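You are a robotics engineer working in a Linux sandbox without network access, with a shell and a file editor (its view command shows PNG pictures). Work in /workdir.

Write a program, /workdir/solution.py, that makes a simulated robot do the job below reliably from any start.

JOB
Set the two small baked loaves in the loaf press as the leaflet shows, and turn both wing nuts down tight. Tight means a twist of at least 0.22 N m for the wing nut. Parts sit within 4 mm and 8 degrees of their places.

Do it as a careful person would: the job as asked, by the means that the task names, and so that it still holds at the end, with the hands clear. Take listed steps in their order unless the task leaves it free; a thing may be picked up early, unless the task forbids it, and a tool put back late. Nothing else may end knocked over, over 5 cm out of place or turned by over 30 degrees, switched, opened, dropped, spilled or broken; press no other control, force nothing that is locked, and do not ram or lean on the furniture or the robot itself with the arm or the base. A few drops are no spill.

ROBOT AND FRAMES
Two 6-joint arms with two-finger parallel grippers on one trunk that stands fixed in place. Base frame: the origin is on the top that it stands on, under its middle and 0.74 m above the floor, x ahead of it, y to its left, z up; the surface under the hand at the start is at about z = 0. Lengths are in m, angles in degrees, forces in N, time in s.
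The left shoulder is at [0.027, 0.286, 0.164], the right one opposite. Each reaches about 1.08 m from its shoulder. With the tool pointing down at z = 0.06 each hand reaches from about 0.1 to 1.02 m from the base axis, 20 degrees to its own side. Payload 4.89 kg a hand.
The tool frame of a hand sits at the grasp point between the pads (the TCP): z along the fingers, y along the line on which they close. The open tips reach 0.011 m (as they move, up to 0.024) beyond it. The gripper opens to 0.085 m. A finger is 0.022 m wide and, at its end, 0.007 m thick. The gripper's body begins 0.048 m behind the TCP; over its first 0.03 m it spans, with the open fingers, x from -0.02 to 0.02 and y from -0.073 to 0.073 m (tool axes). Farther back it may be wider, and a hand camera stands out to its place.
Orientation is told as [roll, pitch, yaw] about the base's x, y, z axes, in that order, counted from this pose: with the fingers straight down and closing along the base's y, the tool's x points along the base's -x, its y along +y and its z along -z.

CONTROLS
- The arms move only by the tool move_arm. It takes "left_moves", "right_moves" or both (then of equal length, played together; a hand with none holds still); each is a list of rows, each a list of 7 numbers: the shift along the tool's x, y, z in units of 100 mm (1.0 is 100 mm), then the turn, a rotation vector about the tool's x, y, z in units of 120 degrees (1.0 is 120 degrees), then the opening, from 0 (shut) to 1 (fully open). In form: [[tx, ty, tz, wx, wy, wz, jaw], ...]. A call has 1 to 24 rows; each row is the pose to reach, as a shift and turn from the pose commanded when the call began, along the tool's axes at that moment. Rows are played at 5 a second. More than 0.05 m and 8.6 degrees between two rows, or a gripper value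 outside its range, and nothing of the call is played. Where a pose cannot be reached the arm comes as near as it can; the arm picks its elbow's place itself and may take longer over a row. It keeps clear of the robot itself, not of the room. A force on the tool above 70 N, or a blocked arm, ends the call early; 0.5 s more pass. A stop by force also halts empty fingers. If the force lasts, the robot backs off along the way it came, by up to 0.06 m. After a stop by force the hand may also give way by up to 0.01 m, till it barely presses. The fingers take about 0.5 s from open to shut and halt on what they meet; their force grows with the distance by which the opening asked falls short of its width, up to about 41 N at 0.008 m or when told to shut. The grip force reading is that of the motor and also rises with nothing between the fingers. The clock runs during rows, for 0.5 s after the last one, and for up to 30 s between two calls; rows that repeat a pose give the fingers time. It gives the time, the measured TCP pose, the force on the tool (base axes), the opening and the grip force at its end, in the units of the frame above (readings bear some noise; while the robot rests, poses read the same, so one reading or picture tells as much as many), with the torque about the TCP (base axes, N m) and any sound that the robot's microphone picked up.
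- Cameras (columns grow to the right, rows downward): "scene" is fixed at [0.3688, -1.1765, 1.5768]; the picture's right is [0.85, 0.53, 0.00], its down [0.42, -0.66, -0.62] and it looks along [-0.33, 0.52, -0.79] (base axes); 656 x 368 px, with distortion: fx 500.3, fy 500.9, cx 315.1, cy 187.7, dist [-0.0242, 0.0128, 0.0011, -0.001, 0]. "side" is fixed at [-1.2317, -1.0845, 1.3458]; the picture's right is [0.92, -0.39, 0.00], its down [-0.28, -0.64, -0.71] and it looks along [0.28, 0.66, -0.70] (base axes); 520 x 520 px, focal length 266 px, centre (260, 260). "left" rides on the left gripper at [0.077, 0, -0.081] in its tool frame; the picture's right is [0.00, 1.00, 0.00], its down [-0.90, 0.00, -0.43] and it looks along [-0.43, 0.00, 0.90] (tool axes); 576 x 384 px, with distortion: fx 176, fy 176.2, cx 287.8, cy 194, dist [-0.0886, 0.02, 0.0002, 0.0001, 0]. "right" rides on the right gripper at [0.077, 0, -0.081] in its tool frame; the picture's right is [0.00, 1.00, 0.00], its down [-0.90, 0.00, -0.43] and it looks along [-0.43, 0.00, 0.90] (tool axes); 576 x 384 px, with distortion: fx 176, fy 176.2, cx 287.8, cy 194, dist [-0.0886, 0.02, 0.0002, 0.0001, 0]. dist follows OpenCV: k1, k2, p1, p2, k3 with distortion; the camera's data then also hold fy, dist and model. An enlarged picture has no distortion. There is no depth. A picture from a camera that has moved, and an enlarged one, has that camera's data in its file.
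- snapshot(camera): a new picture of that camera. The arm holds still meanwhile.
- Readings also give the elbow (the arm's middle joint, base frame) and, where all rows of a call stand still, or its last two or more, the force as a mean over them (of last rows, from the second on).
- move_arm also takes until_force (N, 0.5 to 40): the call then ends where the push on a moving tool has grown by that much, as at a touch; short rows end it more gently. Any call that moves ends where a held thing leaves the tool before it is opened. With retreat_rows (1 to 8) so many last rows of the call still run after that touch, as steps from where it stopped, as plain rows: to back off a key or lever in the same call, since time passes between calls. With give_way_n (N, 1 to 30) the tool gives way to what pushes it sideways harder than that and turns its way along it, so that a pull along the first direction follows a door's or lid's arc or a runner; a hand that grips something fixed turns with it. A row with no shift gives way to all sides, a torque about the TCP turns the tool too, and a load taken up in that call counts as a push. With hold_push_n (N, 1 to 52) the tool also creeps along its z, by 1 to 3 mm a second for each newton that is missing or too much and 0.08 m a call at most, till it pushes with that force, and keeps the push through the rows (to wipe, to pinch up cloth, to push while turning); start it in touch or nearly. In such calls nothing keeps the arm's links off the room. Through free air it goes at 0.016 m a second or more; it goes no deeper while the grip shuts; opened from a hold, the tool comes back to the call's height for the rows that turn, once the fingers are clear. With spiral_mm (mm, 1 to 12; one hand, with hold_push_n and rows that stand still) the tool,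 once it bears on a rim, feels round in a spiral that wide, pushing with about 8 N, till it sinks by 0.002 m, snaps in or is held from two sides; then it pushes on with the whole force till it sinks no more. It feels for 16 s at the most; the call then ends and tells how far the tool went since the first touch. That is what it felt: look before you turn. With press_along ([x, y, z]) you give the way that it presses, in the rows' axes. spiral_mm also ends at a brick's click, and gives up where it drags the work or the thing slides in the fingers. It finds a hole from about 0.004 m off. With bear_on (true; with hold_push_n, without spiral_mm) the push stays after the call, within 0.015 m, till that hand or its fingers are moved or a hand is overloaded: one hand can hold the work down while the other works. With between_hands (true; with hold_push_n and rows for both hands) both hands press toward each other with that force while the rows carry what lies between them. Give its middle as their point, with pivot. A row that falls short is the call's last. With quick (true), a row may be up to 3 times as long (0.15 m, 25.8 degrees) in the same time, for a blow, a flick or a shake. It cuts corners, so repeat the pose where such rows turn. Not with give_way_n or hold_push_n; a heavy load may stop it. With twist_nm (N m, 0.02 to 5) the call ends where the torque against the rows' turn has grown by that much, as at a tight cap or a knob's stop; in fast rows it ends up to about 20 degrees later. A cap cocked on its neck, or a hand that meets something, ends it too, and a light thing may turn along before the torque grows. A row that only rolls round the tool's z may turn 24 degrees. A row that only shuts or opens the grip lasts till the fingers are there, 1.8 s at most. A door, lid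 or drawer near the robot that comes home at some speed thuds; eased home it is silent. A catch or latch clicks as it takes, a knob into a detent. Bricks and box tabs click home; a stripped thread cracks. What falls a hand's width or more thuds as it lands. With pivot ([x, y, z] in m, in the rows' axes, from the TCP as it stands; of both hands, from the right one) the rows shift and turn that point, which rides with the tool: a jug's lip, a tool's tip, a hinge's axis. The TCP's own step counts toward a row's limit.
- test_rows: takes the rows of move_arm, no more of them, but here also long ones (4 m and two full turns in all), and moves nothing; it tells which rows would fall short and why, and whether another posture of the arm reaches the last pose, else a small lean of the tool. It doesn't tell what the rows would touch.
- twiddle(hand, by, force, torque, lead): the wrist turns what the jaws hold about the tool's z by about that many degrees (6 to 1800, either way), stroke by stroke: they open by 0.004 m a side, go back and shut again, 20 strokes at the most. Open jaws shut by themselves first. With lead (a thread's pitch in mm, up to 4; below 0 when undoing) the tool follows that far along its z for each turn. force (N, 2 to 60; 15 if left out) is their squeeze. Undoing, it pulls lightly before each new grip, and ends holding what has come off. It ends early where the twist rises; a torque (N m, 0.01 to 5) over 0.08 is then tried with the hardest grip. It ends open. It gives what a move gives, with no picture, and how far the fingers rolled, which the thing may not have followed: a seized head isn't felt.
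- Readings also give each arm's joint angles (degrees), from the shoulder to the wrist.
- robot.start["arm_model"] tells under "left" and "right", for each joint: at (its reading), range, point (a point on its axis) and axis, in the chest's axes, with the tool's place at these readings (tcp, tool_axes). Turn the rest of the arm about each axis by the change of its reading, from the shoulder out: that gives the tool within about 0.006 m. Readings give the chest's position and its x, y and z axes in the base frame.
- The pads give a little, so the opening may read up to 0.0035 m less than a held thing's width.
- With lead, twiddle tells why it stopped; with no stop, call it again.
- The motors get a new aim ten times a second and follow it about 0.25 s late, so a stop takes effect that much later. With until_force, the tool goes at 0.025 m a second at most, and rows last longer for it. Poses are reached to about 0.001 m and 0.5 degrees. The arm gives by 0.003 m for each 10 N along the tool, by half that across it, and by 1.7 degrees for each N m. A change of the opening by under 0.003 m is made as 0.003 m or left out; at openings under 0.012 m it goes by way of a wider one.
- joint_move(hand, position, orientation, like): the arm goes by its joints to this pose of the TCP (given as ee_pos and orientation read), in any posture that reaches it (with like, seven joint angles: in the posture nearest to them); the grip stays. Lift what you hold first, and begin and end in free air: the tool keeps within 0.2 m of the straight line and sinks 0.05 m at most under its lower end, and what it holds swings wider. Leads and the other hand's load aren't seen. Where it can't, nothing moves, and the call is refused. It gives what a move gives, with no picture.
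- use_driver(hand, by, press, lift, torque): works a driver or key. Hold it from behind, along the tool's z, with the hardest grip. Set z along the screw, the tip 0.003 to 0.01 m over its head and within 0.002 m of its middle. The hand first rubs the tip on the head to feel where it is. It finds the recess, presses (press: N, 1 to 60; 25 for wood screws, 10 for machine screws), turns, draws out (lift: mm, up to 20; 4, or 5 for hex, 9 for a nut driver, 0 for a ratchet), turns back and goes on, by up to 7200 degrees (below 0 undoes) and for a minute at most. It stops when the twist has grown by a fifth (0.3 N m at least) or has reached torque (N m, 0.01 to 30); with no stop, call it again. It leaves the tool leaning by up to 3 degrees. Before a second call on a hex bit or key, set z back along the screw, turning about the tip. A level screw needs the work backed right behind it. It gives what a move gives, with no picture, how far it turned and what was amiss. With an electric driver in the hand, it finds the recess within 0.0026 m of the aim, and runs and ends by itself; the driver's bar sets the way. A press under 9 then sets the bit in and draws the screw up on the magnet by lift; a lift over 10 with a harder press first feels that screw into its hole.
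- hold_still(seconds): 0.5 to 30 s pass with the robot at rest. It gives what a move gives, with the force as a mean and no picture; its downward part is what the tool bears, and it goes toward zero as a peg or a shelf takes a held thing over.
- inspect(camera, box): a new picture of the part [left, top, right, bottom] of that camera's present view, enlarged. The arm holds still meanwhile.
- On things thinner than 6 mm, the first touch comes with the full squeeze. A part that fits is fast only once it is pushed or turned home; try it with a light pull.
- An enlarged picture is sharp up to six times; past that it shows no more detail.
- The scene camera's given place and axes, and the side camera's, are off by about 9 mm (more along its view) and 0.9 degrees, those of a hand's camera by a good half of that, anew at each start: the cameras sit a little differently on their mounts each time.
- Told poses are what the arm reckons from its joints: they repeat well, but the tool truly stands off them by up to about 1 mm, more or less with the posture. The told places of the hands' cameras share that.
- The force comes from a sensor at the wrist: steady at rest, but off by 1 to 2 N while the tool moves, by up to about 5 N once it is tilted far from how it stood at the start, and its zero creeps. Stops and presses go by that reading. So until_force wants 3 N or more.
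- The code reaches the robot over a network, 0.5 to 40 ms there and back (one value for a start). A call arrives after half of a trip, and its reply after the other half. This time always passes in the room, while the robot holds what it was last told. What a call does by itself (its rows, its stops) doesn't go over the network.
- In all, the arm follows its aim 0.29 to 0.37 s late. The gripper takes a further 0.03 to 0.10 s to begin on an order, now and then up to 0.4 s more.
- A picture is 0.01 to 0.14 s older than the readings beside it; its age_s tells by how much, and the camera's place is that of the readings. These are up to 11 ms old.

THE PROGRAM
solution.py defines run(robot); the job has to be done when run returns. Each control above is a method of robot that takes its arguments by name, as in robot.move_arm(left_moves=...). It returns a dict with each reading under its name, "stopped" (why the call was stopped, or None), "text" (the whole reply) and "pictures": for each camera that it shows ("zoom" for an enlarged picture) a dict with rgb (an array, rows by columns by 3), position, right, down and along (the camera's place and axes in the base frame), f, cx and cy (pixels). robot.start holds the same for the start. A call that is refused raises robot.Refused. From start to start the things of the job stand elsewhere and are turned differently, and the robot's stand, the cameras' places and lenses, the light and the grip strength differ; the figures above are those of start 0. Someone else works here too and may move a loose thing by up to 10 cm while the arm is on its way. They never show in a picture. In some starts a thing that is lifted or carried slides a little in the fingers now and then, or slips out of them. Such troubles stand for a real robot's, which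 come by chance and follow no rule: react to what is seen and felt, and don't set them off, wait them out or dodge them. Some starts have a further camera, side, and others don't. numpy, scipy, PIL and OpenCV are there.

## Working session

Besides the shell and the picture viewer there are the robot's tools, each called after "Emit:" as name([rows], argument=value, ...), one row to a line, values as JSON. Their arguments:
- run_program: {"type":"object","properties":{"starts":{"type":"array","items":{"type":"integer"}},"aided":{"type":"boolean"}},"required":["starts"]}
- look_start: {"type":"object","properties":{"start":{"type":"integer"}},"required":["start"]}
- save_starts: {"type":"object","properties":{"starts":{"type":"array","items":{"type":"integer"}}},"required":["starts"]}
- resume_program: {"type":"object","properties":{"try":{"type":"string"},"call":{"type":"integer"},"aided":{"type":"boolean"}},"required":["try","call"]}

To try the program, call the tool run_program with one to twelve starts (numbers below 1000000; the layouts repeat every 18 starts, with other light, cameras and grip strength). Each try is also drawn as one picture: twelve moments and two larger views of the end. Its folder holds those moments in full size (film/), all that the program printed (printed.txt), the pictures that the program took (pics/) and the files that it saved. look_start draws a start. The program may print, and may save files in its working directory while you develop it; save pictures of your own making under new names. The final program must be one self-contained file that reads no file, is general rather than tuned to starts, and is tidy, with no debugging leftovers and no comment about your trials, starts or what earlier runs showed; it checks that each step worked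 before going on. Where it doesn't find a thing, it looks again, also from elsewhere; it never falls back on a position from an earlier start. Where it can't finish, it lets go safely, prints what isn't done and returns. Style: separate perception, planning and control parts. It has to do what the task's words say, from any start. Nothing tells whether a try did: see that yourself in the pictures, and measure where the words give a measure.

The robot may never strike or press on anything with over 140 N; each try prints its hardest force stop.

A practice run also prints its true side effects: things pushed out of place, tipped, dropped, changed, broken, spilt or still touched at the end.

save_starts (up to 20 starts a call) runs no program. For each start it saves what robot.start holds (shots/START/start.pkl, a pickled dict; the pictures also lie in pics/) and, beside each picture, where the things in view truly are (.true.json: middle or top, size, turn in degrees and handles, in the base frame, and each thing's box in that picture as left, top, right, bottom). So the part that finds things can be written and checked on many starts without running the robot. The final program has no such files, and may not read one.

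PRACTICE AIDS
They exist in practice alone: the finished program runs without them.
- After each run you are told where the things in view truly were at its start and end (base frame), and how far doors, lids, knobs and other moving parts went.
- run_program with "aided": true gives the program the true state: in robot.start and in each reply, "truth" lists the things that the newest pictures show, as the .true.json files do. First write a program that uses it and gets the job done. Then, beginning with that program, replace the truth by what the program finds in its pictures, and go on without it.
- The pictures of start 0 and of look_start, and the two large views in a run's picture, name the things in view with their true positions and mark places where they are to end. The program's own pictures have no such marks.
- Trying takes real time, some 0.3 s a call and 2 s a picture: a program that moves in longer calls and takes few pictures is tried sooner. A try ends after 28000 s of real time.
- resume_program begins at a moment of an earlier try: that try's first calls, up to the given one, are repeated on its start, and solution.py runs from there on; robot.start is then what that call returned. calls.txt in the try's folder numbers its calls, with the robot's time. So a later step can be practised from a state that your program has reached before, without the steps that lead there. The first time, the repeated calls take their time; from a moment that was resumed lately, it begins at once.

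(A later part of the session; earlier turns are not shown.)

```bash
cd /workdir && cat dev/forcedrop.py && cut -c1-200 runs/039_start176/notes.txt | tail -150
```

```text
"""drops nuts and washers over the filled press, again and again"""
_DROP=dict(kinds=((NUT,5),(WASHER,3))); _N={k.name:n for k,n in _DROP['kinds']}; _cnt=collections.Counter(); _stuck=collections.Counter(); _rng=[None]
Job.ROUNDS=150
_place=Handler.place
def place(s,seat,planned,stance):
    k=seat.kind
    if seat.host is None or k.name not in _N: return _place(s,seat,planned,stance)
    th=s.mover.load.thing; _cnt[k.name]+=1; _stuck.clear(); note('ARRIVED',k.name,_cnt[k.name]); _print('  arrived',k.name,_cnt[k.name])
    if _cnt[k.name]>_N[k.name]:
        s.mover.load.transfer=None; return s.unload()
    _rng[0]=_rng[0] or np.random.default_rng(int(abs(s.scene.base.pose[0,3])*1e6)); r=_rng[0]
    s.mover.travel(s.hand,stance.above)
    p=transform(s.scene.base.pose,np.array([r.uniform(-.14,.14),r.uniform(-.045,.045),0.175]))
    s.arms.go(s.hand,moved(s.arms.aim[s.hand],p-s.arms.aim[s.hand][:3,3]))
    s.arms.set_jaws(s.hand,s.arms.gap(s.hand)+0.015); s.arms.rest(1.0)
    th.pose=s.arms.pose(s.hand)@s.mover.load.in_hand; s.mover.load=None
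    v=s.surveyor.look(s.hand,transform(s.scene.base.pose,block(500,400,0,10)))
    B=inverse(s.scene.base.pose)
    note('DROPPED',k.name,'at',transform(B,p)*1e3,'now',[(transform(B,np.array(t['centre']))*1e3,t['tilt']) for t in _R[0].truth if NAMES[k.name] in t['name']])
    s.lose(th,'was dropped')
Handler.place=place
_steps0=Job._steps
def _steps(s):
    st=_steps0(s); out=st[:7]
    for k,n in _DROP['kinds']:
        seats=[(nut_seat if k is NUT else washer_seat)(s.scene.base,side) for side in (-1,1)]
        def work(k=k,seats=seats):
            try: s._fill_one(seats)
            except (Setback,Unfinished) as e:
                if 'dropped' not in str(e): _stuck[k.name]+=3 if ('no hand' in str(e) or 'not to be found' in str(e)) else 1
                if _stuck[k.name]>5:
                    for t in s.scene.of_kind(k):
                        if not t.placed and (t.lost or distance(t.pose,s.scene.base.pose)<0.2): t.placed=True; note('ABANDONED',k.name,t.middle*1e3); _print('  abandoned',k.name); break
                    _stuck.clear()
                raise Setback(str(e))
        out.append(Step(k.name,lambda k=k,n=n:_cnt[k.name]>n or all(t.placed for t in s.scene.of_kind(k)),work))
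    return out
Job._steps=_steps
_choices=Planner.choices
def choices(s,things,seats,cost):
    near=[t for t in things if _cnt[t.kind.name] and t is _last[0]]
    return _choices(s,near or things,seats,cost)
Planner.choices=choices
_last=[None]
wrap(Handler,'pick',before=lambda s,t:(_last.__setitem__(0,t.thing),t.grip.rough and note('  ROUGH width',round(t.grip.width*1e3))))
 2787 #2118 >>> Setback: the left hand finds no free way.
 2789 #2120 >>> Setback: the left hand finds no free way.
 2793 #2122 >>> Setback: the left hand finds no free way.
 2797 #2124 REFRESH
 2797 #2124 >>> Setback: the left hand finds no free way.
 2799 #2126 >>> Setback: the left hand finds no free way.
 2803 #2128 >>> Setback: the left hand finds no free way.
 2806 #2130 REFRESH
 2806 #2130 >>> Setback: the left hand finds no free way.
 2809 #2132 >>> Setback: the left hand finds no free way.
 2813 #2134 >>> Setback: the left hand finds no free way.
 2816 #2136 REFRESH
 2816 #2136 >>> Setback: the left hand finds no free way.
 2819 #2138 >>> Setback: the left hand finds no free way.
 2822 #2140 >>> Setback: the left hand finds no free way.
 2826 #2142 REFRESH
 2826 #2142 >>> Setback: the left hand finds no free way.
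 2828 #2144 >>> Setback: the left hand finds no free way.
 2832 #2146 >>> Setback: the left hand finds no free way.
 2836 #2148 REFRESH
 2836 #2148 >>> Setback: the left hand finds no free way.
 2838 #2150 >>> Setback: the left hand finds no free way.
 2842 #2152 >>> Setback: the left hand finds no free way.
 2846 #2154 REFRESH
 2846 #2154 >>> Setback: the left hand finds no free way.
 2848 #2156 >>> Setback: the left hand finds no free way.
 2852 #2158 >>> Setback: the left hand finds no free way.
 2855 #2160 REFRESH
 2855 #2160 >>> Setback: the left hand finds no free way.
 2858 #2162 >>> Setback: the left hand finds no free way.
 2861 #2164 >>> Setback: the left hand finds no free way.
 2865 #2166 REFRESH
 2865 #2166 >>> Setback: the left hand finds no free way.
 2868 #2168 >>> Setback: the left hand finds no free way.
 2872 #2170 >>> Setback: the left hand finds no free way.
 2876 #2172 REFRESH
 2876 #2172 >>> Setback: the left hand finds no free way.
 2878 #2174 >>> Setback: the left hand finds no free way.
 2882 #2176 >>> Setback: the left hand finds no free way.
 2886 #2178 REFRESH
 2886 #2178 >>> Setback: the left hand finds no free way.
 2888 #2180 >>> Setback: the left hand finds no free way.
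 2892 #2182 >>> Setback: the left hand finds no free way.
 2896 #2184 REFRESH
 2896 #2184 >>> Setback: the left hand finds no free way.
 2898 #2186 >>> Setback: the left hand finds no free way.
 2902 #2188 >>> Setback: the left hand finds no free way.
 2906 #2190 REFRESH
 2906 #2190 >>> Setback: the left hand finds no free way.
 2908 #2192 >>> Setback: the left hand finds no free way.
 2912 #2194 >>> Setback: the left hand finds no free way.
 2916 #2196 REFRESH
 2916 #2196 >>> Setback: the left hand finds no free way.
 2918 #2198 >>> Setback: the left hand finds no free way.
 2922 #2200 >>> Setback: the left hand finds no free way.
 2926 #2202 REFRESH
 2926 #2202 >>> Setback: the left hand finds no free way.
 2928 #2204 >>> Setback: the left hand finds no free way.
 2932 #2206 >>> Setback: the left hand finds no free way.
 2936 #2208 REFRESH
 2936 #2208 >>> Setback: the left hand finds no free way.
 2938 #2210 >>> Setback: the left hand finds no free way.
 2942 #2212 >>> Setback: the left hand finds no free way.
 2946 #2214 REFRESH
 2946 #2214 >>> Setback: the left hand finds no free way.
 2948 #2216 >>> Setback: the left hand finds no free way.
 2952 #2218 >>> Setback: the left hand finds no free way.
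 2956 #2220 REFRESH
 2956 #2220 >>> Setback: the left hand finds no free way.
 2958 #2222 >>> Setback: the left hand finds no free way.
 2962 #2224 >>> Setback: the left hand finds no free way.
 2966 #2226 REFRESH
 2966 #2226 >>> Setback: the left hand finds no free way.
 2968 #2228 >>> Setback: the left hand finds no free way.
 2972 #2230 >>> Setback: the left hand finds no free way.
 2976 #2232 REFRESH
 2976 #2232 >>> Setback: the left hand finds no free way.
 2978 #2234 >>> Setback: the left hand finds no free way.
 2982 #2236 >>> Setback: the left hand finds no free way.
 2986 #2238 REFRESH
 2986 #2238 >>> Setback: the left hand finds no free way.
 2988 #2240 >>> Setback: the left hand finds no free way.
 2992 #2242 >>> Setback: the left hand finds no free way.
 2996 #2244 REFRESH
 2996 #2244 >>> Setback: the left hand finds no free way.
 2999 #2246 >>> Setback: the left hand finds no free way.
 3003 #2248 >>> Setback: the left hand finds no free way.
 3006 #2250 REFRESH
 3006 #2250 >>> Setback: the left hand finds no free way.
 3009 #2252 >>> Setback: the left hand finds no free way.
 3013 #2254 >>> Setback: the left hand finds no free way.
 3016 #2256 REFRESH
 3016 #2256 >>> Setback: the left hand finds no free way.
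 3019 #2258 >>> Setback: the left hand finds no free way.
 3023 #2260 >>> Setback: the left hand finds no free way.
 3027 #2262 REFRESH
 3027 #2262 >>> Setback: the left hand finds no free way.
 3029 #2264 >>> Setback: the left hand finds no free way.
 3033 #2266 >>> Setback: the left hand finds no free way.
 3037 #2268 REFRESH
 3037 #2268 >>> Setback: the left hand finds no free way.
 3040 #2270 >>> Setback: the left hand finds no free way.
 3044 #2272 >>> Setback: the left hand finds no free way.
 3048 #2274 REFRESH
 3048 #2274 >>> Setback: the left hand finds no free way.
 3050 #2276 >>> Setback: the left hand finds no free way.
 3054 #2278 >>> Setback: the left hand finds no free way.
 3058 #2280 REFRESH
 3058 #2280 >>> Setback: the left hand finds no free way.
 3060 #2282 >>> Setback: the left hand finds no free way.
 3064 #2284 >>> Setback: the left hand finds no free way.
 3068 #2286 REFRESH
 3068 #2286 >>> Setback: the left hand finds no free way.
 3070 #2288 >>> Setback: the left hand finds no free way.
 3074 #2290 >>> Setback: the left hand finds no free way.
 3078 #2292 REFRESH
 3078 #2292 >>> Setback: the left hand finds no free way.
 3080 #2294 >>> Setback: the left hand finds no free way.
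 3084 #2296 >>> Setback: the left hand finds no free way.
 3088 #2298 REFRESH
 3088 #2298 >>> Setback: the left hand finds no free way.
 3090 #2300 >>> Setback: the left hand finds no free way.
 3094 #2302 >>> Setback: the left hand finds no free way.
 3098 #2304 REFRESH
 3098 #2304 >>> Setback: the left hand finds no free way.
 3100 #2306 >>> Setback: the left hand finds no free way.
 3104 #2308 >>> Setback: the left hand finds no free way.
 3108 #2310 REFRESH
 3108 #2310 >>> Setback: the left hand finds no free way.
 3111 #2312 >>> Setback: the left hand finds no free way.
 3114 #2314 >>> Setback: the left hand finds no free way.
 3118 #2316 REFRESH
 3118 #2316 >>> Setback: the left hand finds no free way.
 3121 #2318 >>> Setback: the left hand finds no free way.
 3125 #2320 >>> Setback: the left hand finds no free way.
 3128 #2322 REFRESH
 3128 #2322 >>> Setback: the left hand finds no free way.
 3131 #2324 >>> Setback: the left hand finds no free way.
 3135 #2326 >>> Setback: the left hand finds no free way.
 3139 #2328 REFRESH
 3139 #2328 >>> Setback: the left hand finds no free way.
 3141 #2330 >>> Setback: the left hand finds no free way.
 3145 #2332 >>> Setback: the left hand finds no free way.
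 3149 #2334 REFRESH
 3149 #2334 >>> Setback: the left hand finds no free way.
 3152 #2336 >>> Setback: the left hand finds no free way.
 3156 #2338 >>> Setback: the left hand finds no free way.
 3156 #2338 >>> Not done, because it has been tried too often: washer.
 3161 #2342 >>> While clearing the hands: the left hand finds no free way.
 3161 #2342 END real 4626
```

```bash
cd /workdir && grep -v "finds no free way\|REFRESH" runs/039_start176/notes.txt | cut -c1-230 | head -190
```

```text
   77 #81 SURVEYED [] [array([-1.7,  3.7,  4.3]), array([-1.7,  0.9,  3.1])]
   77 #82 PICK wing nut right [ 302.  -163.3   20.7] cost 0.0+0.1+2.7 tilt 0/64 STAGE
   92 #86   fit refit wing nut 0.81 seen1.00 d [-0.1  0.6  0.   1.  -0.4  0.2] err[-0.1  0.2 -0.3] yaw0.0 tilt90.0/90
   97 #88   feel False left [0.2 0.1 0.1] dF [-0.4  0.5  0.5]
   98 #90   fit refit wing nut 0.86 seen1.00 d [ 0.3  0.5  0.1 -0.2 -0.3 -0.1] err[ 0.2  0.8 -0.3] yaw-0.1 tilt90.4/90
   98 #90   fit refit wing nut 0.79 seen1.00 d [-0.2 -0.1  0.1  1.  -0.2  0.5] err[-0.   0.6 -0.2] yaw0.4 tilt90.4/90
  104 #95   held gap 42.5 N 33.8 F [ 0.6 -0.8 -0.6]
  109 #99   fit _measure_hold wing nut 0.88 seen0.97 d [ 0.1  0.2  0.1 -0.  -0.  -3.8] err[0.7 0.7 0.5] yaw0.6 tilt26.5/26
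  109 #99   in hand d [ 0.   0.2 -0.1 -3.4 -0.   1.7]
  112 #102   fit _measure_hold wing nut 0.87 seen0.97 d [ 0.  -0.   0.1  0.  -0.  -0.1] err[-0.   1.   0.3] yaw0.1 tilt26.2/26
  112 #102   in hand d [ 0.  -0.  -0.  -0.1 -0.   0.1]
  115 #104   feel False left [-0.6  0.  -0.4] dF [-0.3  0.2  0.4]
  133 #118   fit measure_base base 0.62 seen0.80 d [ 0.3 -0.5  0.7 -0.   0.   0. ] err[ 0.2 -0.5  0.9] yaw-0.4 tilt0.0/0
  133 #119   fit measure_host base 0.63 seen0.61 d [-0.1 -0.2  0.1 -0.   0.  -0. ] err[ 0.1 -0.6  1. ] yaw-0.4 tilt0.0/0
  133 #119 PICK mould left [414.8 312.7  38.4] cost 0.0+0.0+0.2 tilt 1/0 
  139 #123   fit refit mould 0.56 seen1.00 d [ 0.8  0.3 -0.   0.   0.   0.1] err[ 0.3 -0.2 -0.6] yaw0.2 tilt0.0/0
  144 #125   feel False left [-0.1  0.   0.4] dF [ 0.1  0.  -0.1]
  145 #127   fit refit mould 0.64 seen1.00 d [-0.1 -0.2  0.1 -0.  -0.  -0.2] err[ 0.2 -0.5 -0.5] yaw0.0 tilt0.0/0
  145 #127   fit refit mould 0.61 seen1.00 d [0.  0.1 0.  0.  0.  0.1] err[ 0.2 -0.4 -0.5] yaw0.1 tilt0.0/0
  150 #132   held gap 58.1 N 34.0 F [ 0.2 -0.9 -1.8]
  153 #135 >>> Setback: a mould is not between the fingers.
  156 #138 SEARCH mould [415.2 313.  194.1]
  165 #154   fit misses mould 0.50 seen1.00 d [-0.2  0.1 -0.3 -0.  -0.  -0.3] err[ 0.3 -0.  -0.8] yaw0.1 tilt0.9/0
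  165 #154   fit misses spacer 0.87 seen1.00 d [-0.  0.  0. -0.  0.  0.] err[-0.3 -0.1  0.1] yaw0.0 tilt0.1/0
  165 #154   fit misses washer 0.54 seen0.96 d [-0.1 -0.4  0.  -0.   0.  -0. ] err[-0.2 -0.4 -0.3] yaw0.0 tilt0.0/0
  165 #154   EXAMINE [411.8 303.1  38.3] err[ 0.8  0.1 -0.7] yaw0.1 tilt0.5/0
  181 #178   found [411.5 302.9  38.8] err[ 0.5 -0.1 -0.2] yaw0.1 tilt0.1/0
  191 #186   fit measure_base base 0.64 seen0.80 d [0.2 0.2 0.2 0.  0.  0. ] err[ 0.3 -0.5  1.2] yaw-0.4 tilt0.0/0
  191 #187   fit measure_host base 0.63 seen0.59 d [-0.  -0.1  0.  -0.   0.   0. ] err[ 0.3 -0.6  1.2] yaw-0.4 tilt0.0/0
  191 #187 PICK mould left [411.5 302.9  38.8] cost 0.0+0.0+0.2 tilt 0/0 
  198 #191   fit refit mould 0.54 seen1.00 d [ 0.6 -0.2 -0.1  0.   0.  -0.3] err[ 1.  -0.4 -0.3] yaw-0.2 tilt0.0/0
  202 #193   feel False left [ 0.5  0.4 -0.2] dF [-0.2 -0.2  0. ]
  203 #195   fit refit mould 0.60 seen1.00 d [-0.   0.1 -0.1  0.   0.   0.2] err[ 1.  -0.3 -0.4] yaw0.0 tilt0.0/0
  203 #195   fit refit mould 0.58 seen1.00 d [ 0.1 -0.2 -0.1  0.   0.  -0.2] err[ 1.1 -0.5 -0.6] yaw-0.1 tilt0.0/0
  209 #200   held gap 58.1 N 33.5 F [ 0.3 -0.7 -1.8]
  216 #208   fit measure_base base 0.79 seen0.32 d [-0.   0.  -0.2  0.   0.  -0. ] err[ 0.3 -0.6  1.1] yaw-0.4 tilt0.0/0
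  216 #209   fit _measure_hold mould 0.46 seen0.93 d [ 0.5  1.7 -0.7 -0.   0.   0. ] err[ 0.8 -0.2  5.4] yaw-0.5 tilt0.2/1
  216 #209   in hand d [ 1.3  0.1  6.1 -0.  -0.   0. ]
  220 #212   fit _measure_hold mould 0.61 seen0.91 d [ 0.1  0.3  0.1 -0.1  0.  -0. ] err[ 0.4 -0.3 -0.4] yaw-0.5 tilt0.3/1
  220 #212   in hand d [ 0.3  0.1 -0.1 -0.  -0.1  0. ]
  223 #214   feel True left [0.4 0.1 0.8] dF [-0.2  0.   2.2]
  227 #218   fit finds_seated mould 0.73 seen0.93 d [ 0.5  0.2 -0.2 -0.  -0.   0.3] err[0.5 0.3 0.5] yaw-0.1 tilt0.0/0
  227 #218   likeness 0.99
  231 #226   fit measure_base base 0.62 seen0.37 d [-0.1 -0.2 -0.2  0.  -0.  -0. ] err[ 0.1 -0.8  1. ] yaw-0.4 tilt0.0/0
  231 #227   fit measure_host base 0.62 seen0.30 d [-0.   0.  -0.1  0.  -0.   0. ] err[ 0.1 -0.8  0.9] yaw-0.4 tilt0.0/0
  231 #227 PICK mould left [317.5 273.9  38.5] cost 0.0+0.0+0.3 tilt 1/0 
  237 #231   fit refit mould 0.59 seen1.00 d [-0.8  0.2  0.1 -0.   0.  -0. ] err[ 0.1  0.1 -0.4] yaw0.3 tilt0.0/0
  241 #233   feel False left [-0.1  0.5 -0.5] dF [ 0.5  0.3 -0.1]
  242 #235   fit refit mould 0.60 seen1.00 d [-0.2 -0.3 -0.1 -0.   0.  -0.1] err[-0.1 -0.2 -0.5] yaw0.2 tilt0.0/0
  242 #235   fit refit mould 0.59 seen1.00 d [ 0.1  0.3  0.1 -0.   0.   0.1] err[-0.   0.1 -0.4] yaw0.3 tilt0.0/0
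  248 #240   held gap 58.1 N 33.8 F [-0.1 -0.5 -1.7]
  252 #243 >>> Setback: a mould is not between the fingers.
  256 #246 SEARCH mould [341.5 163.7 168. ]
  264 #262   fit misses bar 0.86 seen0.82 d [-0.3  0.  -0.  -0.   0.  -0.1] err[-0.1 -0.4  0.1] yaw-0.1 tilt0.7/0
  264 #262   fit misses spacer 0.87 seen1.00 d [-0.   0.1  0.   0.  -0.  -0. ] err[-0.3 -0.1  0.1] yaw0.0 tilt0.1/0
  264 #262   fit misses spacer 0.85 seen0.92 d [-0.   0.2  0.   0.  -0.  -0. ] err[-0.3  0.1  0.1] yaw0.0 tilt0.1/0
  264 #262   fit misses washer 0.54 seen1.00 d [-0.3  0.1 -0.  -0.  -0.  -0. ] err[-0.3 -0.2 -0.5] yaw0.0 tilt0.0/0
  264 #262   fit misses washer 0.61 seen1.00 d [ 0.1 -0.1 -0.  -0.   0.  -0. ] err[-0.  -0.2 -0.3] yaw0.0 tilt0.0/0
  264 #262   fit misses wing nut 0.53 seen1.00 d [-1.3 -2.6 -0.  15.9 -6.8 -0.4] err[ 0.5 -0.4  0.2] yaw0.5 tilt90.8/90
  264 #262   EXAMINE [320.3 210.   38.6] err[ 0.3  0.  -0.4] yaw-0.2 tilt0.3/0
  280 #286   found [320.4 209.6  38.9] err[ 0.4 -0.4 -0.1] yaw-0.4 tilt0.3/0
  288 #294   fit measure_base base 0.63 seen0.35 d [-0.1 -0.  -0.2  0.  -0.  -0. ] err[-0.  -0.8  0.8] yaw-0.4 tilt0.0/0
  288 #295   fit measure_host base 0.62 seen0.30 d [-0.   0.  -0.1  0.  -0.   0. ] err[-0.  -0.8  0.7] yaw-0.4 tilt0.0/0
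  288 #295 PICK mould left [320.4 209.6  38.9] cost 0.0+0.0+0.3 tilt 0/0 
  293 #299   fit refit mould 0.55 seen1.00 d [ 0.2  0.5 -0.1 -0.   0.   0.3] err[ 0.5  0.  -0.2] yaw-0.1 tilt0.0/0
  298 #301   feel False left [-0.3 -0.3  0.5] dF [0.6 0.4 0. ]
  299 #303   fit refit mould 0.57 seen1.00 d [-0.1 -0.4 -0.1 -0.   0.  -0.3] err[ 0.3 -0.3 -0.2] yaw-0.3 tilt0.0/0
  299 #303   fit refit mould 0.56 seen1.00 d [ 0.1  0.2 -0.  -0.   0.   0.2] err[ 0.4 -0.2 -0.3] yaw-0.2 tilt0.0/0
  305 #308   held gap 58.1 N 34.3 F [ 0.4 -0.1 -1.5]
  313 #316   fit measure_base base 0.72 seen0.10 d [ 0.2  0.8  0.1 -0.   0.  -0.1] err[0.1 0.  0.8] yaw-0.4 tilt0.0/0
  313 #317   fit _measure_hold mould 0.60 seen0.93 d [ 0.1  0.1  0.3 -0.   0.  -0. ] err[0.3 0.4 0.4] yaw-0.1 tilt0.3/0
  313 #317   in hand d [ 0.1  0.1 -0.3  0.  -0.   0. ]
  316 #320   fit _measure_hold mould 0.62 seen0.93 d [ 0.1  0.1  0.1 -0.   0.  -0. ] err[ 0.2  0.4 -0.2] yaw0.4 tilt0.3/0
  316 #320   in hand d [ 0.2  0.1 -0.1  0.  -0.   0. ]
  319 #322   feel True left [ 0.2 -0.7  6.4] dF [0.1 0.1 0.9]
  322 #324   feel True left [ 0.2 -0.2  1.4] dF [-0.1  0.3  1.7]
  325 #328   fit finds_seated mould 0.67 seen0.93 d [-0.1  0.9  0.   0.   0.  -0.3] err[0.  0.4 0.1] yaw0.3 tilt0.0/0
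  325 #328   likeness 0.99
  334 #332 PICK loaf right [ 330.2 -245.1   31.2] cost 0.0+0.6+0.9 tilt 30/30 
  339 #336   fit refit loaf 0.70 seen1.00 d [ 0.4  0.2 -0.1 -0.   0.   0.4] err[ 0.6  0.2 -0.9] yaw0.0 tilt0.0/0
  343 #338   feel False left [ 0.3 -0.6  0.9] dF [-0.5  0.5  0.1]
  344 #340   fit refit loaf 0.74 seen1.00 d [-0.   0.4  0.1 -0.   0.   0.1] err[ 0.5  0.5 -0.9] yaw0.1 tilt0.0/0
  344 #340   fit refit loaf 0.71 seen1.00 d [ 0.  -0.2 -0.  -0.   0.  -0. ] err[ 0.5  0.4 -0.9] yaw0.1 tilt0.0/0
  347 #343   likeness 0.83
  348 #345   likeness 0.86
  348 #345   held gap 73.6 N 1.4 F [-0.4 -1.1 -1.9]
  357 #350   likeness 0.90
  357 #354   fit measure_base base 0.82 seen0.48 d [-0.2  0.3  0.3  0.  -0.   0.1] err[-0.3 -0.4  1. ] yaw-0.3 tilt0.0/0
  357 #355   fit measure_host mould 0.77 seen0.34 d [ 0.1 -1.2 -0.   0.   0.  -0.1] err[-0.1 -0.4  0.5] yaw0.4 tilt0.0/0
  360 #358   likeness 0.90
  360 #359   fit measure_host mould 0.79 seen0.34 d [ 0.   0.1 -0.  -0.   0.  -0. ] err[-0.  -0.4  0.5] yaw0.3 tilt0.0/0
  362 #361   likeness 0.89
  366 #362   feel False left [ 0.7 -0.2 -0.4] dF [0.3 0.9 0.6]
  366 #363   likeness 0.89
  370 #367   fit finds_seated loaf 0.71 seen1.00 d [ 1.3 -0.7 -0.3 -0.  -0.  -0.1] err[ 0.3 -0.1  0.2] yaw0.2 tilt0.0/0
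  370 #367   likeness 0.85
  370 #368 PICK loaf right [ 237.  -340.    30.3] cost 0.0+0.7+1.1 tilt 32/30 
  377 #372   fit refit loaf 0.81 seen1.00 d [ 0.1  1.2 -0.6 -0.7 -0.8  0.3] err[-0.2  0.5 -2.3] yaw-0.1 tilt2.9/0
  382 #374   feel False left [ 0.1 -0.1  0.1] dF [ 0.3  0.2 -0.3]
  383 #376   fit refit loaf 0.82 seen1.00 d [-0.4 -1.5  0.5 -3.1  0.7  0. ] err[-0.4  0.1 -1.9] yaw-0.1 tilt6.1/0
  383 #376   fit refit loaf 0.72 seen1.00 d [ 0.5  0.9 -0.2  1.8 -1.  -0.1] err[-0.3  0.3 -2.1] yaw-0.2 tilt4.1/0
  385 #379   likeness 0.76
  386 #381   likeness 0.76
  386 #381   held gap 74.0 N 1.8 F [ 0.1  0.3 -0.8]
  393 #385   likeness 0.89
  393 #389   fit measure_base base 0.80 seen0.46 d [ 0.7  0.5 -0.  -0.  -0.   0. ] err[0.4 0.1 1. ] yaw-0.3 tilt0.0/0
  393 #390   fit measure_host mould 0.67 seen0.34 d [-0.2 -0.3  0.   0.  -0.  -0.1] err[0.4 0.7 0.3] yaw-0.0 tilt0.0/0
  396 #393   likeness 0.88
  396 #394   fit measure_host mould 0.65 seen0.34 d [ 0.1  0.1 -0.  -0.  -0.  -0. ] err[0.4 0.8 0.3] yaw-0.1 tilt0.0/0
  397 #396   likeness 0.89
  401 #397   feel False left [-0.4 -0.6 -0.3] dF [0.2 0.2 0.1]
  401 #398   likeness 0.88
  405 #402   fit finds_seated loaf 0.72 seen0.83 d [-1.5  0.5 -0.3  0.   0.  -1. ] err[-0.1  0.3 -0. ] yaw0.9 tilt0.0/0
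  405 #402   likeness 0.88
  405 #403 PICK plate right [ 423.3 -160.5   26.6] cost 0.0+0.1+0.1 tilt 0/0 
  416 #407   fit refit plate 0.82 seen0.99 d [-0.7  0.9 -0.1 -0.  -0.   0.1] err[-0.5  0.4 -0.5] yaw0.1 tilt0.0/0
  420 #409   feel False left [-0.  -0.1  0.1] dF [0.  0.6 0.3]
  421 #411   fit refit plate 0.84 seen0.78 d [ 0.1  0.   0.  -0.  -0.   0.1] err[-0.4  0.4 -0.5] yaw0.1 tilt0.0/0
  421 #411   fit refit plate 0.83 seen0.89 d [-0. -0. -0. -0. -0. -0.] err[-0.4  0.4 -0.5] yaw0.1 tilt0.0/0
  427 #416   held gap 15.9 N 34.4 F [ 0.4 -0.6 -0.9]
  431 #423   fit measure_base base 0.77 seen0.32 d [-0.7  0.4 -0.1  0.  -0.  -0.2] err[-0.3  0.4  0.9] yaw-0.4 tilt0.0/0
  431 #424   fit _measure_hold plate 0.85 seen0.67 d [-0.5  0.1  0.3 -0.  -0.  -0.1] err[-0.6  0.5 -0.4] yaw0.5 tilt0.2/0
  431 #424   in hand d [-0.   0.5 -0.3  0.   0.   0.1]
  431 #424   fit measure_host mould 0.77 seen0.36 d [-0.3 -0.4  0.1 -0.   0.   0.1] err[-0.5  0.2  0.5] yaw0.2 tilt0.0/0
  434 #427   fit _measure_hold plate 0.79 seen0.66 d [-0.1 -0.   0.1 -0.   0.  -0.2] err[-0.5  0.5  0.5] yaw0.3 tilt0.2/0
  434 #427   in hand d [ 0.   0.1 -0.1 -0.   0.   0.2]
  434 #427   fit measure_host mould 0.75 seen0.46 d [-0.2  0.1 -0.1 -0.   0.   0.2] err[-0.6  0.3  0.4] yaw0.4 tilt0.0/0
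  438 #429   feel False left [ 0.4 -0.1 -0.2] dF [-0.2  0.4 -0.3]
  442 #433   fit finds_seated plate 0.72 seen0.84 d [ 0.2 -0.3 -0.8 -0.   0.  -0. ] err[-0.4 -0.   0.3] yaw0.4 tilt0.0/0
  442 #433   likeness 0.83
  442 #434 PICK plate right [ 403.4 -368.4   23.2] cost 0.0+0.2+0.4 tilt 13/20 
  447 #438   fit refit plate 0.81 seen0.91 d [-0.9 -0.  -0.4 -0.4  0.1  0.1] err[-0.5 -0.3 -0.2] yaw0.2 tilt9.8/10
  452 #440   feel False left [-0.2  0.3  0.6] dF [-0.4 -0.2 -0.6]
  453 #442   fit refit plate 0.82 seen0.78 d [-0.1 -0.1  0.1  0.  -0.1 -0.1] err[-0.6 -0.4 -0.1] yaw0.1 tilt9.8/10
  453 #442   fit refit plate 0.81 seen0.84 d [ 0.1  0.1 -0.1  0.   0.  -0. ] err[-0.6 -0.4 -0.2] yaw0.1 tilt9.8/10
  458 #447   held gap 15.9 N 35.1 F [ 0.4 -0.2 -0.8]
  464 #454   fit measure_base base 0.74 seen0.28 d [ 0.2 -0.4 -0.  -0.  -0.   0.2] err[-0.1  0.1  0.9] yaw-0.3 tilt0.0/0
  464 #455   fit _measure_hold plate 0.81 seen0.68 d [-0.5  0.7 -0.1  0.  -0.  -0.1] err[-0.8  0.2  0.5] yaw-0.0 tilt0.3/0
  464 #455   in hand d [-0.7  0.6 -0.1 -0.  -0.   0.1]
  464 #455   fit measure_host mould 0.90 seen0.18 d [-0.2  1.7 -0.  -0.  -0.   0.1] err[-1.2  2.4  0.2] yaw-0.0 tilt0.0/0
  467 #458   fit _measure_hold plate 0.80 seen0.68 d [-0.  -0.   0.1  0.  -0.  -0.2] err[-0.9  0.2  0. ] yaw-0.2 tilt0.3/0
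  467 #458   in hand d [ 0.1  0.  -0.  -0.1 -0.   0.2]
  467 #458   fit measure_host mould 0.66 seen0.41 d [ 0.4  0.9 -0.  -0.   0.   0. ] err[-0.8  3.3  0.1] yaw0.0 tilt0.0/0
  470 #460   feel True left [-0.1  0.1  6.4] dF [-0.1 -0.4 -0.5]
  473 #462   feel True left [ 0.4 -0.1  4.9] dF [0.9 0.7 1.1]
  475 #464   feel True left [-0.1 -0.2  4.7] dF [0.1 0.2 0.4]
  478 #466   feel True left [0.2 0.3 3.1] dF [-0.1  1.1  1.4]
  482 #470   fit finds_seated plate 0.58 seen0.73 d [1.6 1.8 0.  0.  0.  0.1] err[-0.1  2.1 -5.2] yaw0.1 tilt0.0/7
  482 #470   likeness 0.95
  482 #471 PICK spacer right [192.7 180.8  27.1] cost 0.0+0.4+0.1 tilt 0/0 
  489 #475   fit refit spacer 0.95 seen1.00 d [ 0.2  0.6  0.  -0.  -0.  -0. ] err[-0.2  0.3  0.1] yaw0.0 tilt0.0/0
  493 #477   feel False left [-0.8 -0.2  0.1] dF [ 0.2 -0.6  0.5]
  494 #479   fit refit spacer 0.96 seen1.00 d [-0.2  0.2  0.  -0.  -0.  -0. ] err[-0.3  0.5  0.2] yaw0.0 tilt0.0/0
  494 #479   fit refit spacer 0.94 seen1.00 d [ 0.1 -0.1  0.1 -0.  -0.  -0. ] err[-0.2  0.4  0.3] yaw0.0 tilt0.0/0
  501 #484   held gap 31.8 N 33.3 F [ 0.5 -0.7 -0.8]
  507 #491   fit measure_base base 0.66 seen0.50 d [ 0.1  0.4 -0.1 -0.  -0.  -0.1] err[-0.   0.5  0.8] yaw-0.4 tilt0.0/0
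  507 #492   fit _measure_hold spacer 0.90 seen0.84 d [-0.1  0.6  0.4  0.  -0.  -0. ] err[-0.7  0.3 -0.5] yaw0.0 tilt0.1/0
  507 #492   in hand d [-0.3  0.6 -0.4  0.  -0.  -0. ]
  507 #492   fit measure_host plate 0.73 seen0.52 d [-0.5 -0.2  0.8 -0.   0.  -0.2] err[-0.6 -0.2  1. ] yaw0.2 tilt0.0/0
  510 #495   fit _measure_hold spacer 0.92 seen0.83 d [-0.1 -0.   0.1  0.  -0.  -0. ] err[-0.7  1.   0.4] yaw0.0 tilt0.1/0
  510 #495   in hand d [ 0.1  0.  -0.1  0.  -0.  -0. ]
  510 #495   fit measure_host plate 0.66 seen0.31 d [-0.1 -0.1  0.1 -0.  -0.  -0.1] err[-0.7 -0.3  1.1] yaw0.0 tilt0.0/0
  514 #497   feel False left [ 0.  -0.3 -0.3] dF [-0.6 -0.3 -0.7]
  518 #501   fit finds_seated spacer 0.86 seen0.84 d [-0.  -0.4 -0.1 -0.  -0.   0. ] err[0.3 0.4 0.4] yaw0.0 tilt0.0/0
  518 #501   likeness 0.99
  524 #505 PICK spacer left [238.7 312.9  27.1] cost 0.0+0.2+0.4 tilt 15/15 
  529 #509   fit refit spacer 0.91 seen1.00 d [ 0.4  0.4  0.   0.  -0.   0. ] err[0.1 0.3 0.1] yaw0.0 tilt0.0/0
  533 #511   feel False left [ 0.6 -0.1  0.3] dF [-0.2  0.8 -0.1]
  534 #513   fit refit spacer 0.90 seen1.00 d [ 0.3 -0.1  0.  -0.   0.  -0. ] err[0.5 0.2 0.1] yaw0.0 tilt0.0/0
  534 #513   fit refit spacer 0.89 seen1.00 d [-0.2  0.   0.1 -0.   0.   0. ] err[0.2 0.3 0.2] yaw0.0 tilt0.0/0
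  540 #518   held gap 30.7 N 33.8 F [ 1.7 -1.1 -0.3]
  548 #526   fit measure_base base 0.69 seen0.64 d [ 0.1 -0.6  0.4 -0.   0.   0.1] err[ 0.2 -0.2  1.2] yaw-0.3 tilt0.0/0
  548 #527   fit _measure_hold spacer 0.88 seen0.78 d [-0.1  0.2  0.2 -0.  -0.   0. ] err[ 0.5 -0.1  0.4] yaw0.0 tilt0.1/0
  548 #527   in hand d [ 0.1  0.2 -0.1  0.  -0.   0. ]
  548 #527   fit measure_host plate 0.62 seen0.38 d [ 1.4 -0.6  0.1  0.   0.  -0.1] err[ 1.6  1.3 -4.8] yaw0.0 tilt0.0/7
  551 #530   fit _measure_hold spacer 0.86 seen0.78 d [-0.   0.   0.1 -0.  -0.   0. ] err[0.4 0.5 0.8] yaw0.0 tilt0.1/0
  551 #530   in hand d [ 0.1  0.  -0.1  0.  -0.   0. ]
  551 #530   fit measure_host plate 0.67 seen0.32 d [ 0.3 -0.  -0.   0.   0.   0. ] err[ 1.9  1.2 -4.8] yaw0.0 tilt0.0/7
  554 #532   feel True left [ 0.6  0.2 22.3] dF [0.2 0.1 0.6]
  556 #534   feel True left [-0.2 -0.3 22.1] dF [ 0.6 -0.4  1. ]
  559 #536   feel True left [ 0.5 -0.2 21.9] dF [0.2 0.4 0.7]
  563 #538   feel True left [-0.7  0.6  9.1] dF [-0.5 -0.4  0.4]
  565 #540   feel True left [-0.   0.4 10.4] dF [-0.6  0.   0.5]
  567 #543   fit _measure_hold spacer 0.61 seen0.67 d [ 2.3 -0.2 -0.7  0.   0.  -0. ] err[ 1.3  0.6 -0.6] yaw0.0 tilt0.1/5
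  567 #543   in hand d [ 0.4 -0.1 -0.2  0.3  4.5  0.1]
  567 #543   fit measure_host plate 0.83 seen0.24 d [ 0.7  2.9 -0.8  0.  -0.  -0.5] err[ 1.6  1.2 -5.6] yaw-0.5 tilt0.0/7
  570 #545   feel True left [-0.1 -0.2 23.6] dF [-0.3  0.2  0.2]
  574 #547   feel True left [ 0.2 -0.2  9.5] dF [-0.5 -0.1  0.9]
  576 #549   feel True left [-0.1  0.3  9.6] dF [-0.4  0.4  0.8]
  579 #551   feel True left [-0.4  0.2  8.4] dF [-0.5 -0.5  0.9]
```

```bash
cd /workdir && grep -v "REFRESH" runs/039_start176/notes.txt | cut -c1-200 | awk 'NR>190' | grep -v "in hand d\|likeness\|fit misses" | head -120
```

```text
  582 #553   feel True left [-0.2 -0.3  8.1] dF [-0.7  0.1  0.1]
  584 #555   feel True left [ 0.2 -0.4  8.5] dF [0.  0.1 0.7]
  586 #557   feel True left [0.1 0.  9.9] dF [ 0.1  0.5 -0.1]
  589 #559   feel True left [-0.7  0.4  9.5] dF [ 0.1 -1.   0.1]
  592 #561   feel True left [-0.7 -0.4  8.6] dF [0.4 1.  0. ]
  594 #563   feel True left [1.  0.2 9.2] dF [0.2 0.  1.1]
  597 #565   feel True left [-0.1  0.1 10. ] dF [-0.7 -0.4  0.1]
  599 #567   feel True left [0.8 0.7 9.1] dF [-0.2  0.   0.7]
  602 #569   feel True left [0.9 0.2 9.1] dF [0.2 0.  0.6]
  604 #571   feel True left [-0.8  0.7  9.9] dF [ 0.2 -0.6 -0.2]
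  607 #573   feel True left [-0.5  0.2  9.9] dF [-0.8  0.5  1.4]
  609 #575   feel True left [1.1 0.4 9. ] dF [-0.4 -0.2  0.4]
  612 #577   feel True left [ 0.8  0.9 10.1] dF [-0.3 -0.7  0.2]
  615 #579   feel True left [ 0.6 -0.   7.2] dF [-2.6  0.2  2.3]
  617 #581   feel True left [0.3 0.5 8.8] dF [-1.  -0.6  1.1]
  617 #581 >>> Setback: a spacer does not go into its place.
  619 #583 UNLOAD
  622 #591   fit measure_base base 0.69 seen0.63 d [ 0.4 -0.1 -0.  -0.   0.   0. ] err[ 0.5 -0.3  1.2] yaw-0.3 tilt0.0/0
  622 #592   fit _measure_hold spacer 0.89 seen0.66 d [ 0.  -0.  -0.1  0.   0.  -0. ] err[ 0.4 -0.   0.6] yaw0.0 tilt0.1/0
  622 #592   fit measure_host plate 0.35 seen0.37 d [-1.5 -1.5  0.3 -0.  -0.   0.2] err[ -5.5  -1.5 -10.4] yaw4.7 tilt0.0/0
  625 #595   fit _measure_hold spacer 0.89 seen0.66 d [ 0.  -0.  -0.1  0.   0.  -0. ] err[ 0.6 -0.4  0.3] yaw0.0 tilt0.2/0
  625 #595   fit measure_host plate 0.37 seen0.27 d [-0.1 -2.1  0.9 -0.   0.   0.2] err[-4.1 -2.  -8.8] yaw4.7 tilt0.0/0
  627 #597   feel True left [ 0.6 -0.2 28.6] dF [ -0.1  -2.6 -14.8]
  630 #599   feel True left [-0.7  0.3 29. ] dF [ 0.2 -0.7  1.1]
  633 #601   feel True left [-0.3  0.6 28.6] dF [-0.3 -0.2  0.5]
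  635 #603   feel True left [-0.6 -0.2 28.7] dF [0.8 0.2 1. ]
  638 #605   feel True left [-0.7 -0.3 28.9] dF [ 0.2 -0.1  1.3]
  640 #608   fit _measure_hold spacer 0.83 seen0.67 d [ 0.  -0.  -0.1 -0.  -0.1 -0. ] err[ 0.2 -0.2 -0.5] yaw0.0 tilt0.2/1
  640 #608   fit measure_host plate 0.29 seen0.27 d [-0.1 -2.3  1.  -0.   0.   0.4] err[-4.2 -1.3 -8.7] yaw3.9 tilt0.0/0
  642 #610   feel True left [ 0.4 -0.5 28.5] dF [ -0.4  -1.3 -14.7]
  645 #612   feel True left [-0.   0.5 28.9] dF [ 0.1 -0.6  1. ]
  647 #614   feel True left [-0.5  0.6 28.6] dF [-0.6 -0.3  1.2]
  650 #616   feel True left [-0.8  0.  28.7] dF [ 0.2 -0.2  0.6]
  652 #618   feel True left [-0.9  0.1 28.5] dF [0.3 0.  0.7]
  654 #620   feel True left [-0.8  0.6 28.7] dF [ 0.3 -0.2  0.9]
  657 #622   feel True left [ 0.   0.7 28.6] dF [-0.1  0.1  1.3]
  659 #624   feel True left [-0.1  0.7 28.5] dF [-0.1 -0.3  0.8]
  662 #626   feel True left [-0.3  0.5 28.7] dF [-0.2 -0.2  1.2]
  664 #628   feel True left [-0.5  0.1 28.8] dF [-0.5  0.3  0.7]
  667 #630   feel True left [-0.7  0.2 28.5] dF [0.4 0.  0.9]
  669 #632   feel True left [-0.1  0.3 28.8] dF [-0.2 -0.5  1. ]
  672 #634   feel True left [-0.2  0.4 28.7] dF [-0.2 -0.4  1.3]
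  674 #636   feel True left [-0.5  0.4 28.5] dF [0.3 0.  1.5]
  676 #638   feel True left [-0.5  0.6 28.7] dF [ 0.2 -0.4  1.4]
  679 #640   feel True left [-0.7  0.8 28.6] dF [ 0.2 -0.3  0.8]
  681 #642   feel True left [-0.3  0.3 28.7] dF [ 0.  -0.2  0.9]
  684 #644   feel True left [-0.8 -0.1 28.7] dF [-0.6 -0.3  1.4]
  688 #646   feel True left [-0.   0.4  8. ] dF [ 0.3 -0.9  1.2]
  688 #646 >>> Setback: a spacer does not go into its place.
  690 #648 UNLOAD
  696 #653   fit _measure_hold spacer 0.86 seen0.67 d [-0.  -0.  -0.   0.  -0.1 -0. ] err[-0.1  0.4 -0.4] yaw0.0 tilt0.3/1
  698 #656   fit _measure_hold spacer 0.91 seen0.67 d [-0.  0.  0. -0.  0.  0.] err[-0.1  0.   0.6] yaw0.0 tilt0.1/0
  701 #658   feel True left [ 0.4 -0.5  1.5] dF [-0.2 -0.1 -0.3]
  705 #662 PICK spacer left [190.1 104.2  27. ] cost 0.0+0.1+0.2 tilt 0/0 
  710 #666   fit refit spacer 0.92 seen1.00 d [-0.3 -0.2  0.  -0.   0.  -0. ] err[-0.1 -0.   0. ] yaw0.0 tilt0.0/0
  715 #668   feel False left [ 0.1 -0.2 -0.2] dF [-0.4 -0.5 -0.3]
  716 #670   fit refit spacer 0.89 seen1.00 d [ 0.3 -0.1  0.  -0.   0.  -0. ] err[ 0.2 -0.2  0.1] yaw0.0 tilt0.0/0
  716 #670   fit refit spacer 0.89 seen1.00 d [-0.2  0.1  0.1 -0.   0.  -0. ] err[-0.1 -0.1  0.2] yaw0.0 tilt0.0/0
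  722 #675   held gap 31.4 N 34.1 F [ 0.8 -0.1 -0.4]
  727 #682   fit measure_base base 0.61 seen0.49 d [-0.2  0.1  0.1 -0.   0.  -0.1] err[ 0.3 -0.1  1.3] yaw-0.4 tilt0.0/0
  727 #683   fit _measure_hold spacer 0.82 seen0.68 d [ 0.1  0.1 -0.1 -0.  -0.  -0. ] err[ 0.9  0.3 -0. ] yaw0.0 tilt0.2/0
  727 #683   fit measure_host plate 0.33 seen0.52 d [-1.   0.6 -0.1 -0.   0.  -0.2] err[ -4.2   1.8 -10.6] yaw4.3 tilt0.0/0
  730 #686   fit _measure_hold spacer 0.83 seen0.68 d [-0. -0. -0. -0. -0. -0.] err[ 0.1 -0.3 -0.1] yaw0.0 tilt0.4/1
  730 #686   fit measure_host plate 0.42 seen0.42 d [-0.9  0.8 -0.3 -0.  -0.  -0.1] err[-4.1  2.  -9.8] yaw4.4 tilt0.0/0
  733 #688   feel True left [ 0.  -0.1 26.5] dF [  0.6  -1.8 -14.4]
  737 #690   feel True left [-0.2 -0.5 14.3] dF [0.3 0.4 0.5]
  740 #692   feel True left [-0.4 -0.4 13.7] dF [-0.6  0.   0.6]
  742 #694   feel True left [-0.1 -0.1 14.5] dF [ 0.6  0.5 -0.3]
  745 #696   feel True left [-0.  -0.5 13.3] dF [ 0.  -0.4  0.3]
  747 #699   fit _measure_hold spacer 0.52 seen0.68 d [ 1.8 -2.5 -0.1  0.   0.  -0. ] err[ 2.4 -3.4 -2.5] yaw0.0 tilt0.1/11
  747 #699   fit measure_host plate 0.25 seen0.39 d [-2.2  0.4 -0.4 -0.   0.   0.4] err[ -2.4   2.4 -10.1] yaw7.8 tilt0.0/9
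  751 #701   feel True left [ 0.1 -0.6 13.9] dF [-0.2  0.2 -0.6]
  754 #703   feel True left [ 0.1 -0.1  8.5] dF [-0.3 -0.7  1.7]
  756 #705   feel True left [-0.2  0.1  8.3] dF [ 0.2 -0.2  1.1]
  759 #707   feel True left [-0.7 -0.5  8.1] dF [0.1 0.6 0.2]
  762 #709   feel True left [-0.7 -0.3  5.1] dF [-1.3  0.1  1.8]
  764 #711   feel True left [-0.1  0.   5. ] dF [-0.4  0.4  0.8]
  767 #713   feel True left [-0.5 -0.1  5. ] dF [ 0.4 -0.1  1. ]
  769 #715   feel True left [-0.6 -0.3  4.5] dF [ 0.2 -0.6  0.3]
  772 #717   feel True left [-0.4 -0.7  5.2] dF [ 0.1 -0.2  1.4]
  774 #719   feel True left [ 0.1 -0.4  4.9] dF [ 0.3 -0.7  0.9]
  777 #721   feel True left [-1.4 -0.   5. ] dF [ 0.2 -0.7  0.9]
  779 #723   feel True left [-0.7 -0.4  4.7] dF [ 0.  -0.2  1.9]
  782 #725   feel True left [ 0.  -0.4  5. ] dF [-0.5 -0.6  0.5]
  784 #727   feel True left [-1.3 -0.2  4.6] dF [-0.4 -0.7  1.9]
  787 #729   feel True left [-0.5 -0.4  5.5] dF [0.  0.4 1.4]
  790 #731   feel True left [-0.5 -0.1  4.8] dF [0.4 0.2 1.1]
  792 #733   feel True left [-0.1  0.3  4.5] dF [0.  0.  1.1]
  794 #735   feel True left [-1.1 -0.2  5.5] dF [0.3 0.8 1.1]
  797 #737   feel True left [-1.2 -0.3  5.1] dF [ 0.3 -0.6  1.6]
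  797 #737 >>> Setback: a spacer does not go into its place.
  799 #739 UNLOAD
  802 #747   fit measure_base base 0.70 seen0.64 d [ 0.2 -0.   0.  -0.   0.   0. ] err[ 0.6 -0.2  1.3] yaw-0.3 tilt0.0/0
  802 #748   fit _measure_hold spacer 0.54 seen0.65 d [ 1.6 -0.7  0.2  0.   0.  -0. ] err[1.1 0.3 1. ] yaw0.0 tilt0.0/4
  802 #748   fit measure_host plate 0.67 seen0.41 d [ 1.1  0.8  1.9 -0.   0.  -0.1] err[ 2.2  1.8 -3.8] yaw0.3 tilt0.0/8
  806 #751   fit _measure_hold spacer 0.87 seen0.66 d [-0. -0. -0.  0.  0.  0.] err[0.3 0.3 0.3] yaw0.0 tilt0.3/0
  806 #751   fit measure_host plate 0.72 seen0.38 d [ 0.3  0.2  0.3 -0.   0.  -0.1] err[ 2.5  2.  -3.6] yaw0.2 tilt0.0/8
  808 #753   feel True left [-0.2 -0.2 22. ] dF [0.4 1.1 1. ]
  811 #755   feel True left [ 0.1 -0.4 21.2] dF [-0.3 -0.1  1.2]
  813 #757   feel True left [ 0.  -0.7 21.8] dF [0.4 0.1 1.1]
  816 #759   feel True left [-0.2 -0.4 19.3] dF [-0.6 -0.1 -0.2]
  818 #761   feel True left [-0.6 -1.  19.8] dF [ 0.  -0.1  0.2]
  821 #764   fit _measure_hold spacer 0.87 seen0.66 d [-0.  0. -0.  0.  0.  0.] err[-0.   0.1 -0.1] yaw0.0 tilt0.3/0
  821 #764   fit measure_host plate 0.66 seen0.41 d [ 0.5  3.3  0.3  0.  -0.   0.1] err[ 2.   1.3 -3.3] yaw-0.7 tilt0.0/8
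  823 #766   feel True left [-0.5 -0.2 21.8] dF [-0.1 -0.3  0.3]
  826 #768   feel True left [-0.1 -0.4 20.9] dF [0.3 0.3 1.2]
  828 #770   feel True left [-0.2 -0.3 22. ] dF [-0.5  0.7  1.2]
  831 #772   feel True left [-0.6 -0.2 19.9] dF [-0.1 -0.2  0. ]
  834 #774   feel True left [-0.7 -0.8 20.3] dF [-0.4  0.4  0.1]
  838 #776   feel True left [-0.2 -0.2  7.4] dF [-0.1 -0.3  0.7]
  840 #778   feel True left [-0.8 -0.3  7.8] dF [0.4 0.  0.7]
  843 #780   feel True left [-0.1 -0.4  7.6] dF [-0.3 -0.7  0.4]
  845 #782   feel True left [-0.6  0.1  5.3] dF [0.  0.4 1.2]
  848 #784   feel True left [ 0.3 -0.6  6.7] dF [0.3 0.1 1.2]
  850 #786   feel True left [ 0.1 -0.8  8.3] dF [ 0.  -0.8  0.2]
  853 #788   feel True left [-0.4 -0.1  7.3] dF [ 0.4 -0.1  1.1]
  855 #790   feel True left [-0.3 -0.3  8. ] dF [0.2 0.3 0.6]
  858 #792   feel True left [-0.9 -0.7  7.8] dF [-0.4 -0.3  0. ]
  861 #794   feel True left [-0.6 -0.5  6.1] dF [0.3 0.3 0.3]
  863 #796   feel True left [0.4 0.1 7.8] dF [-0.3  0.   1.2]
```

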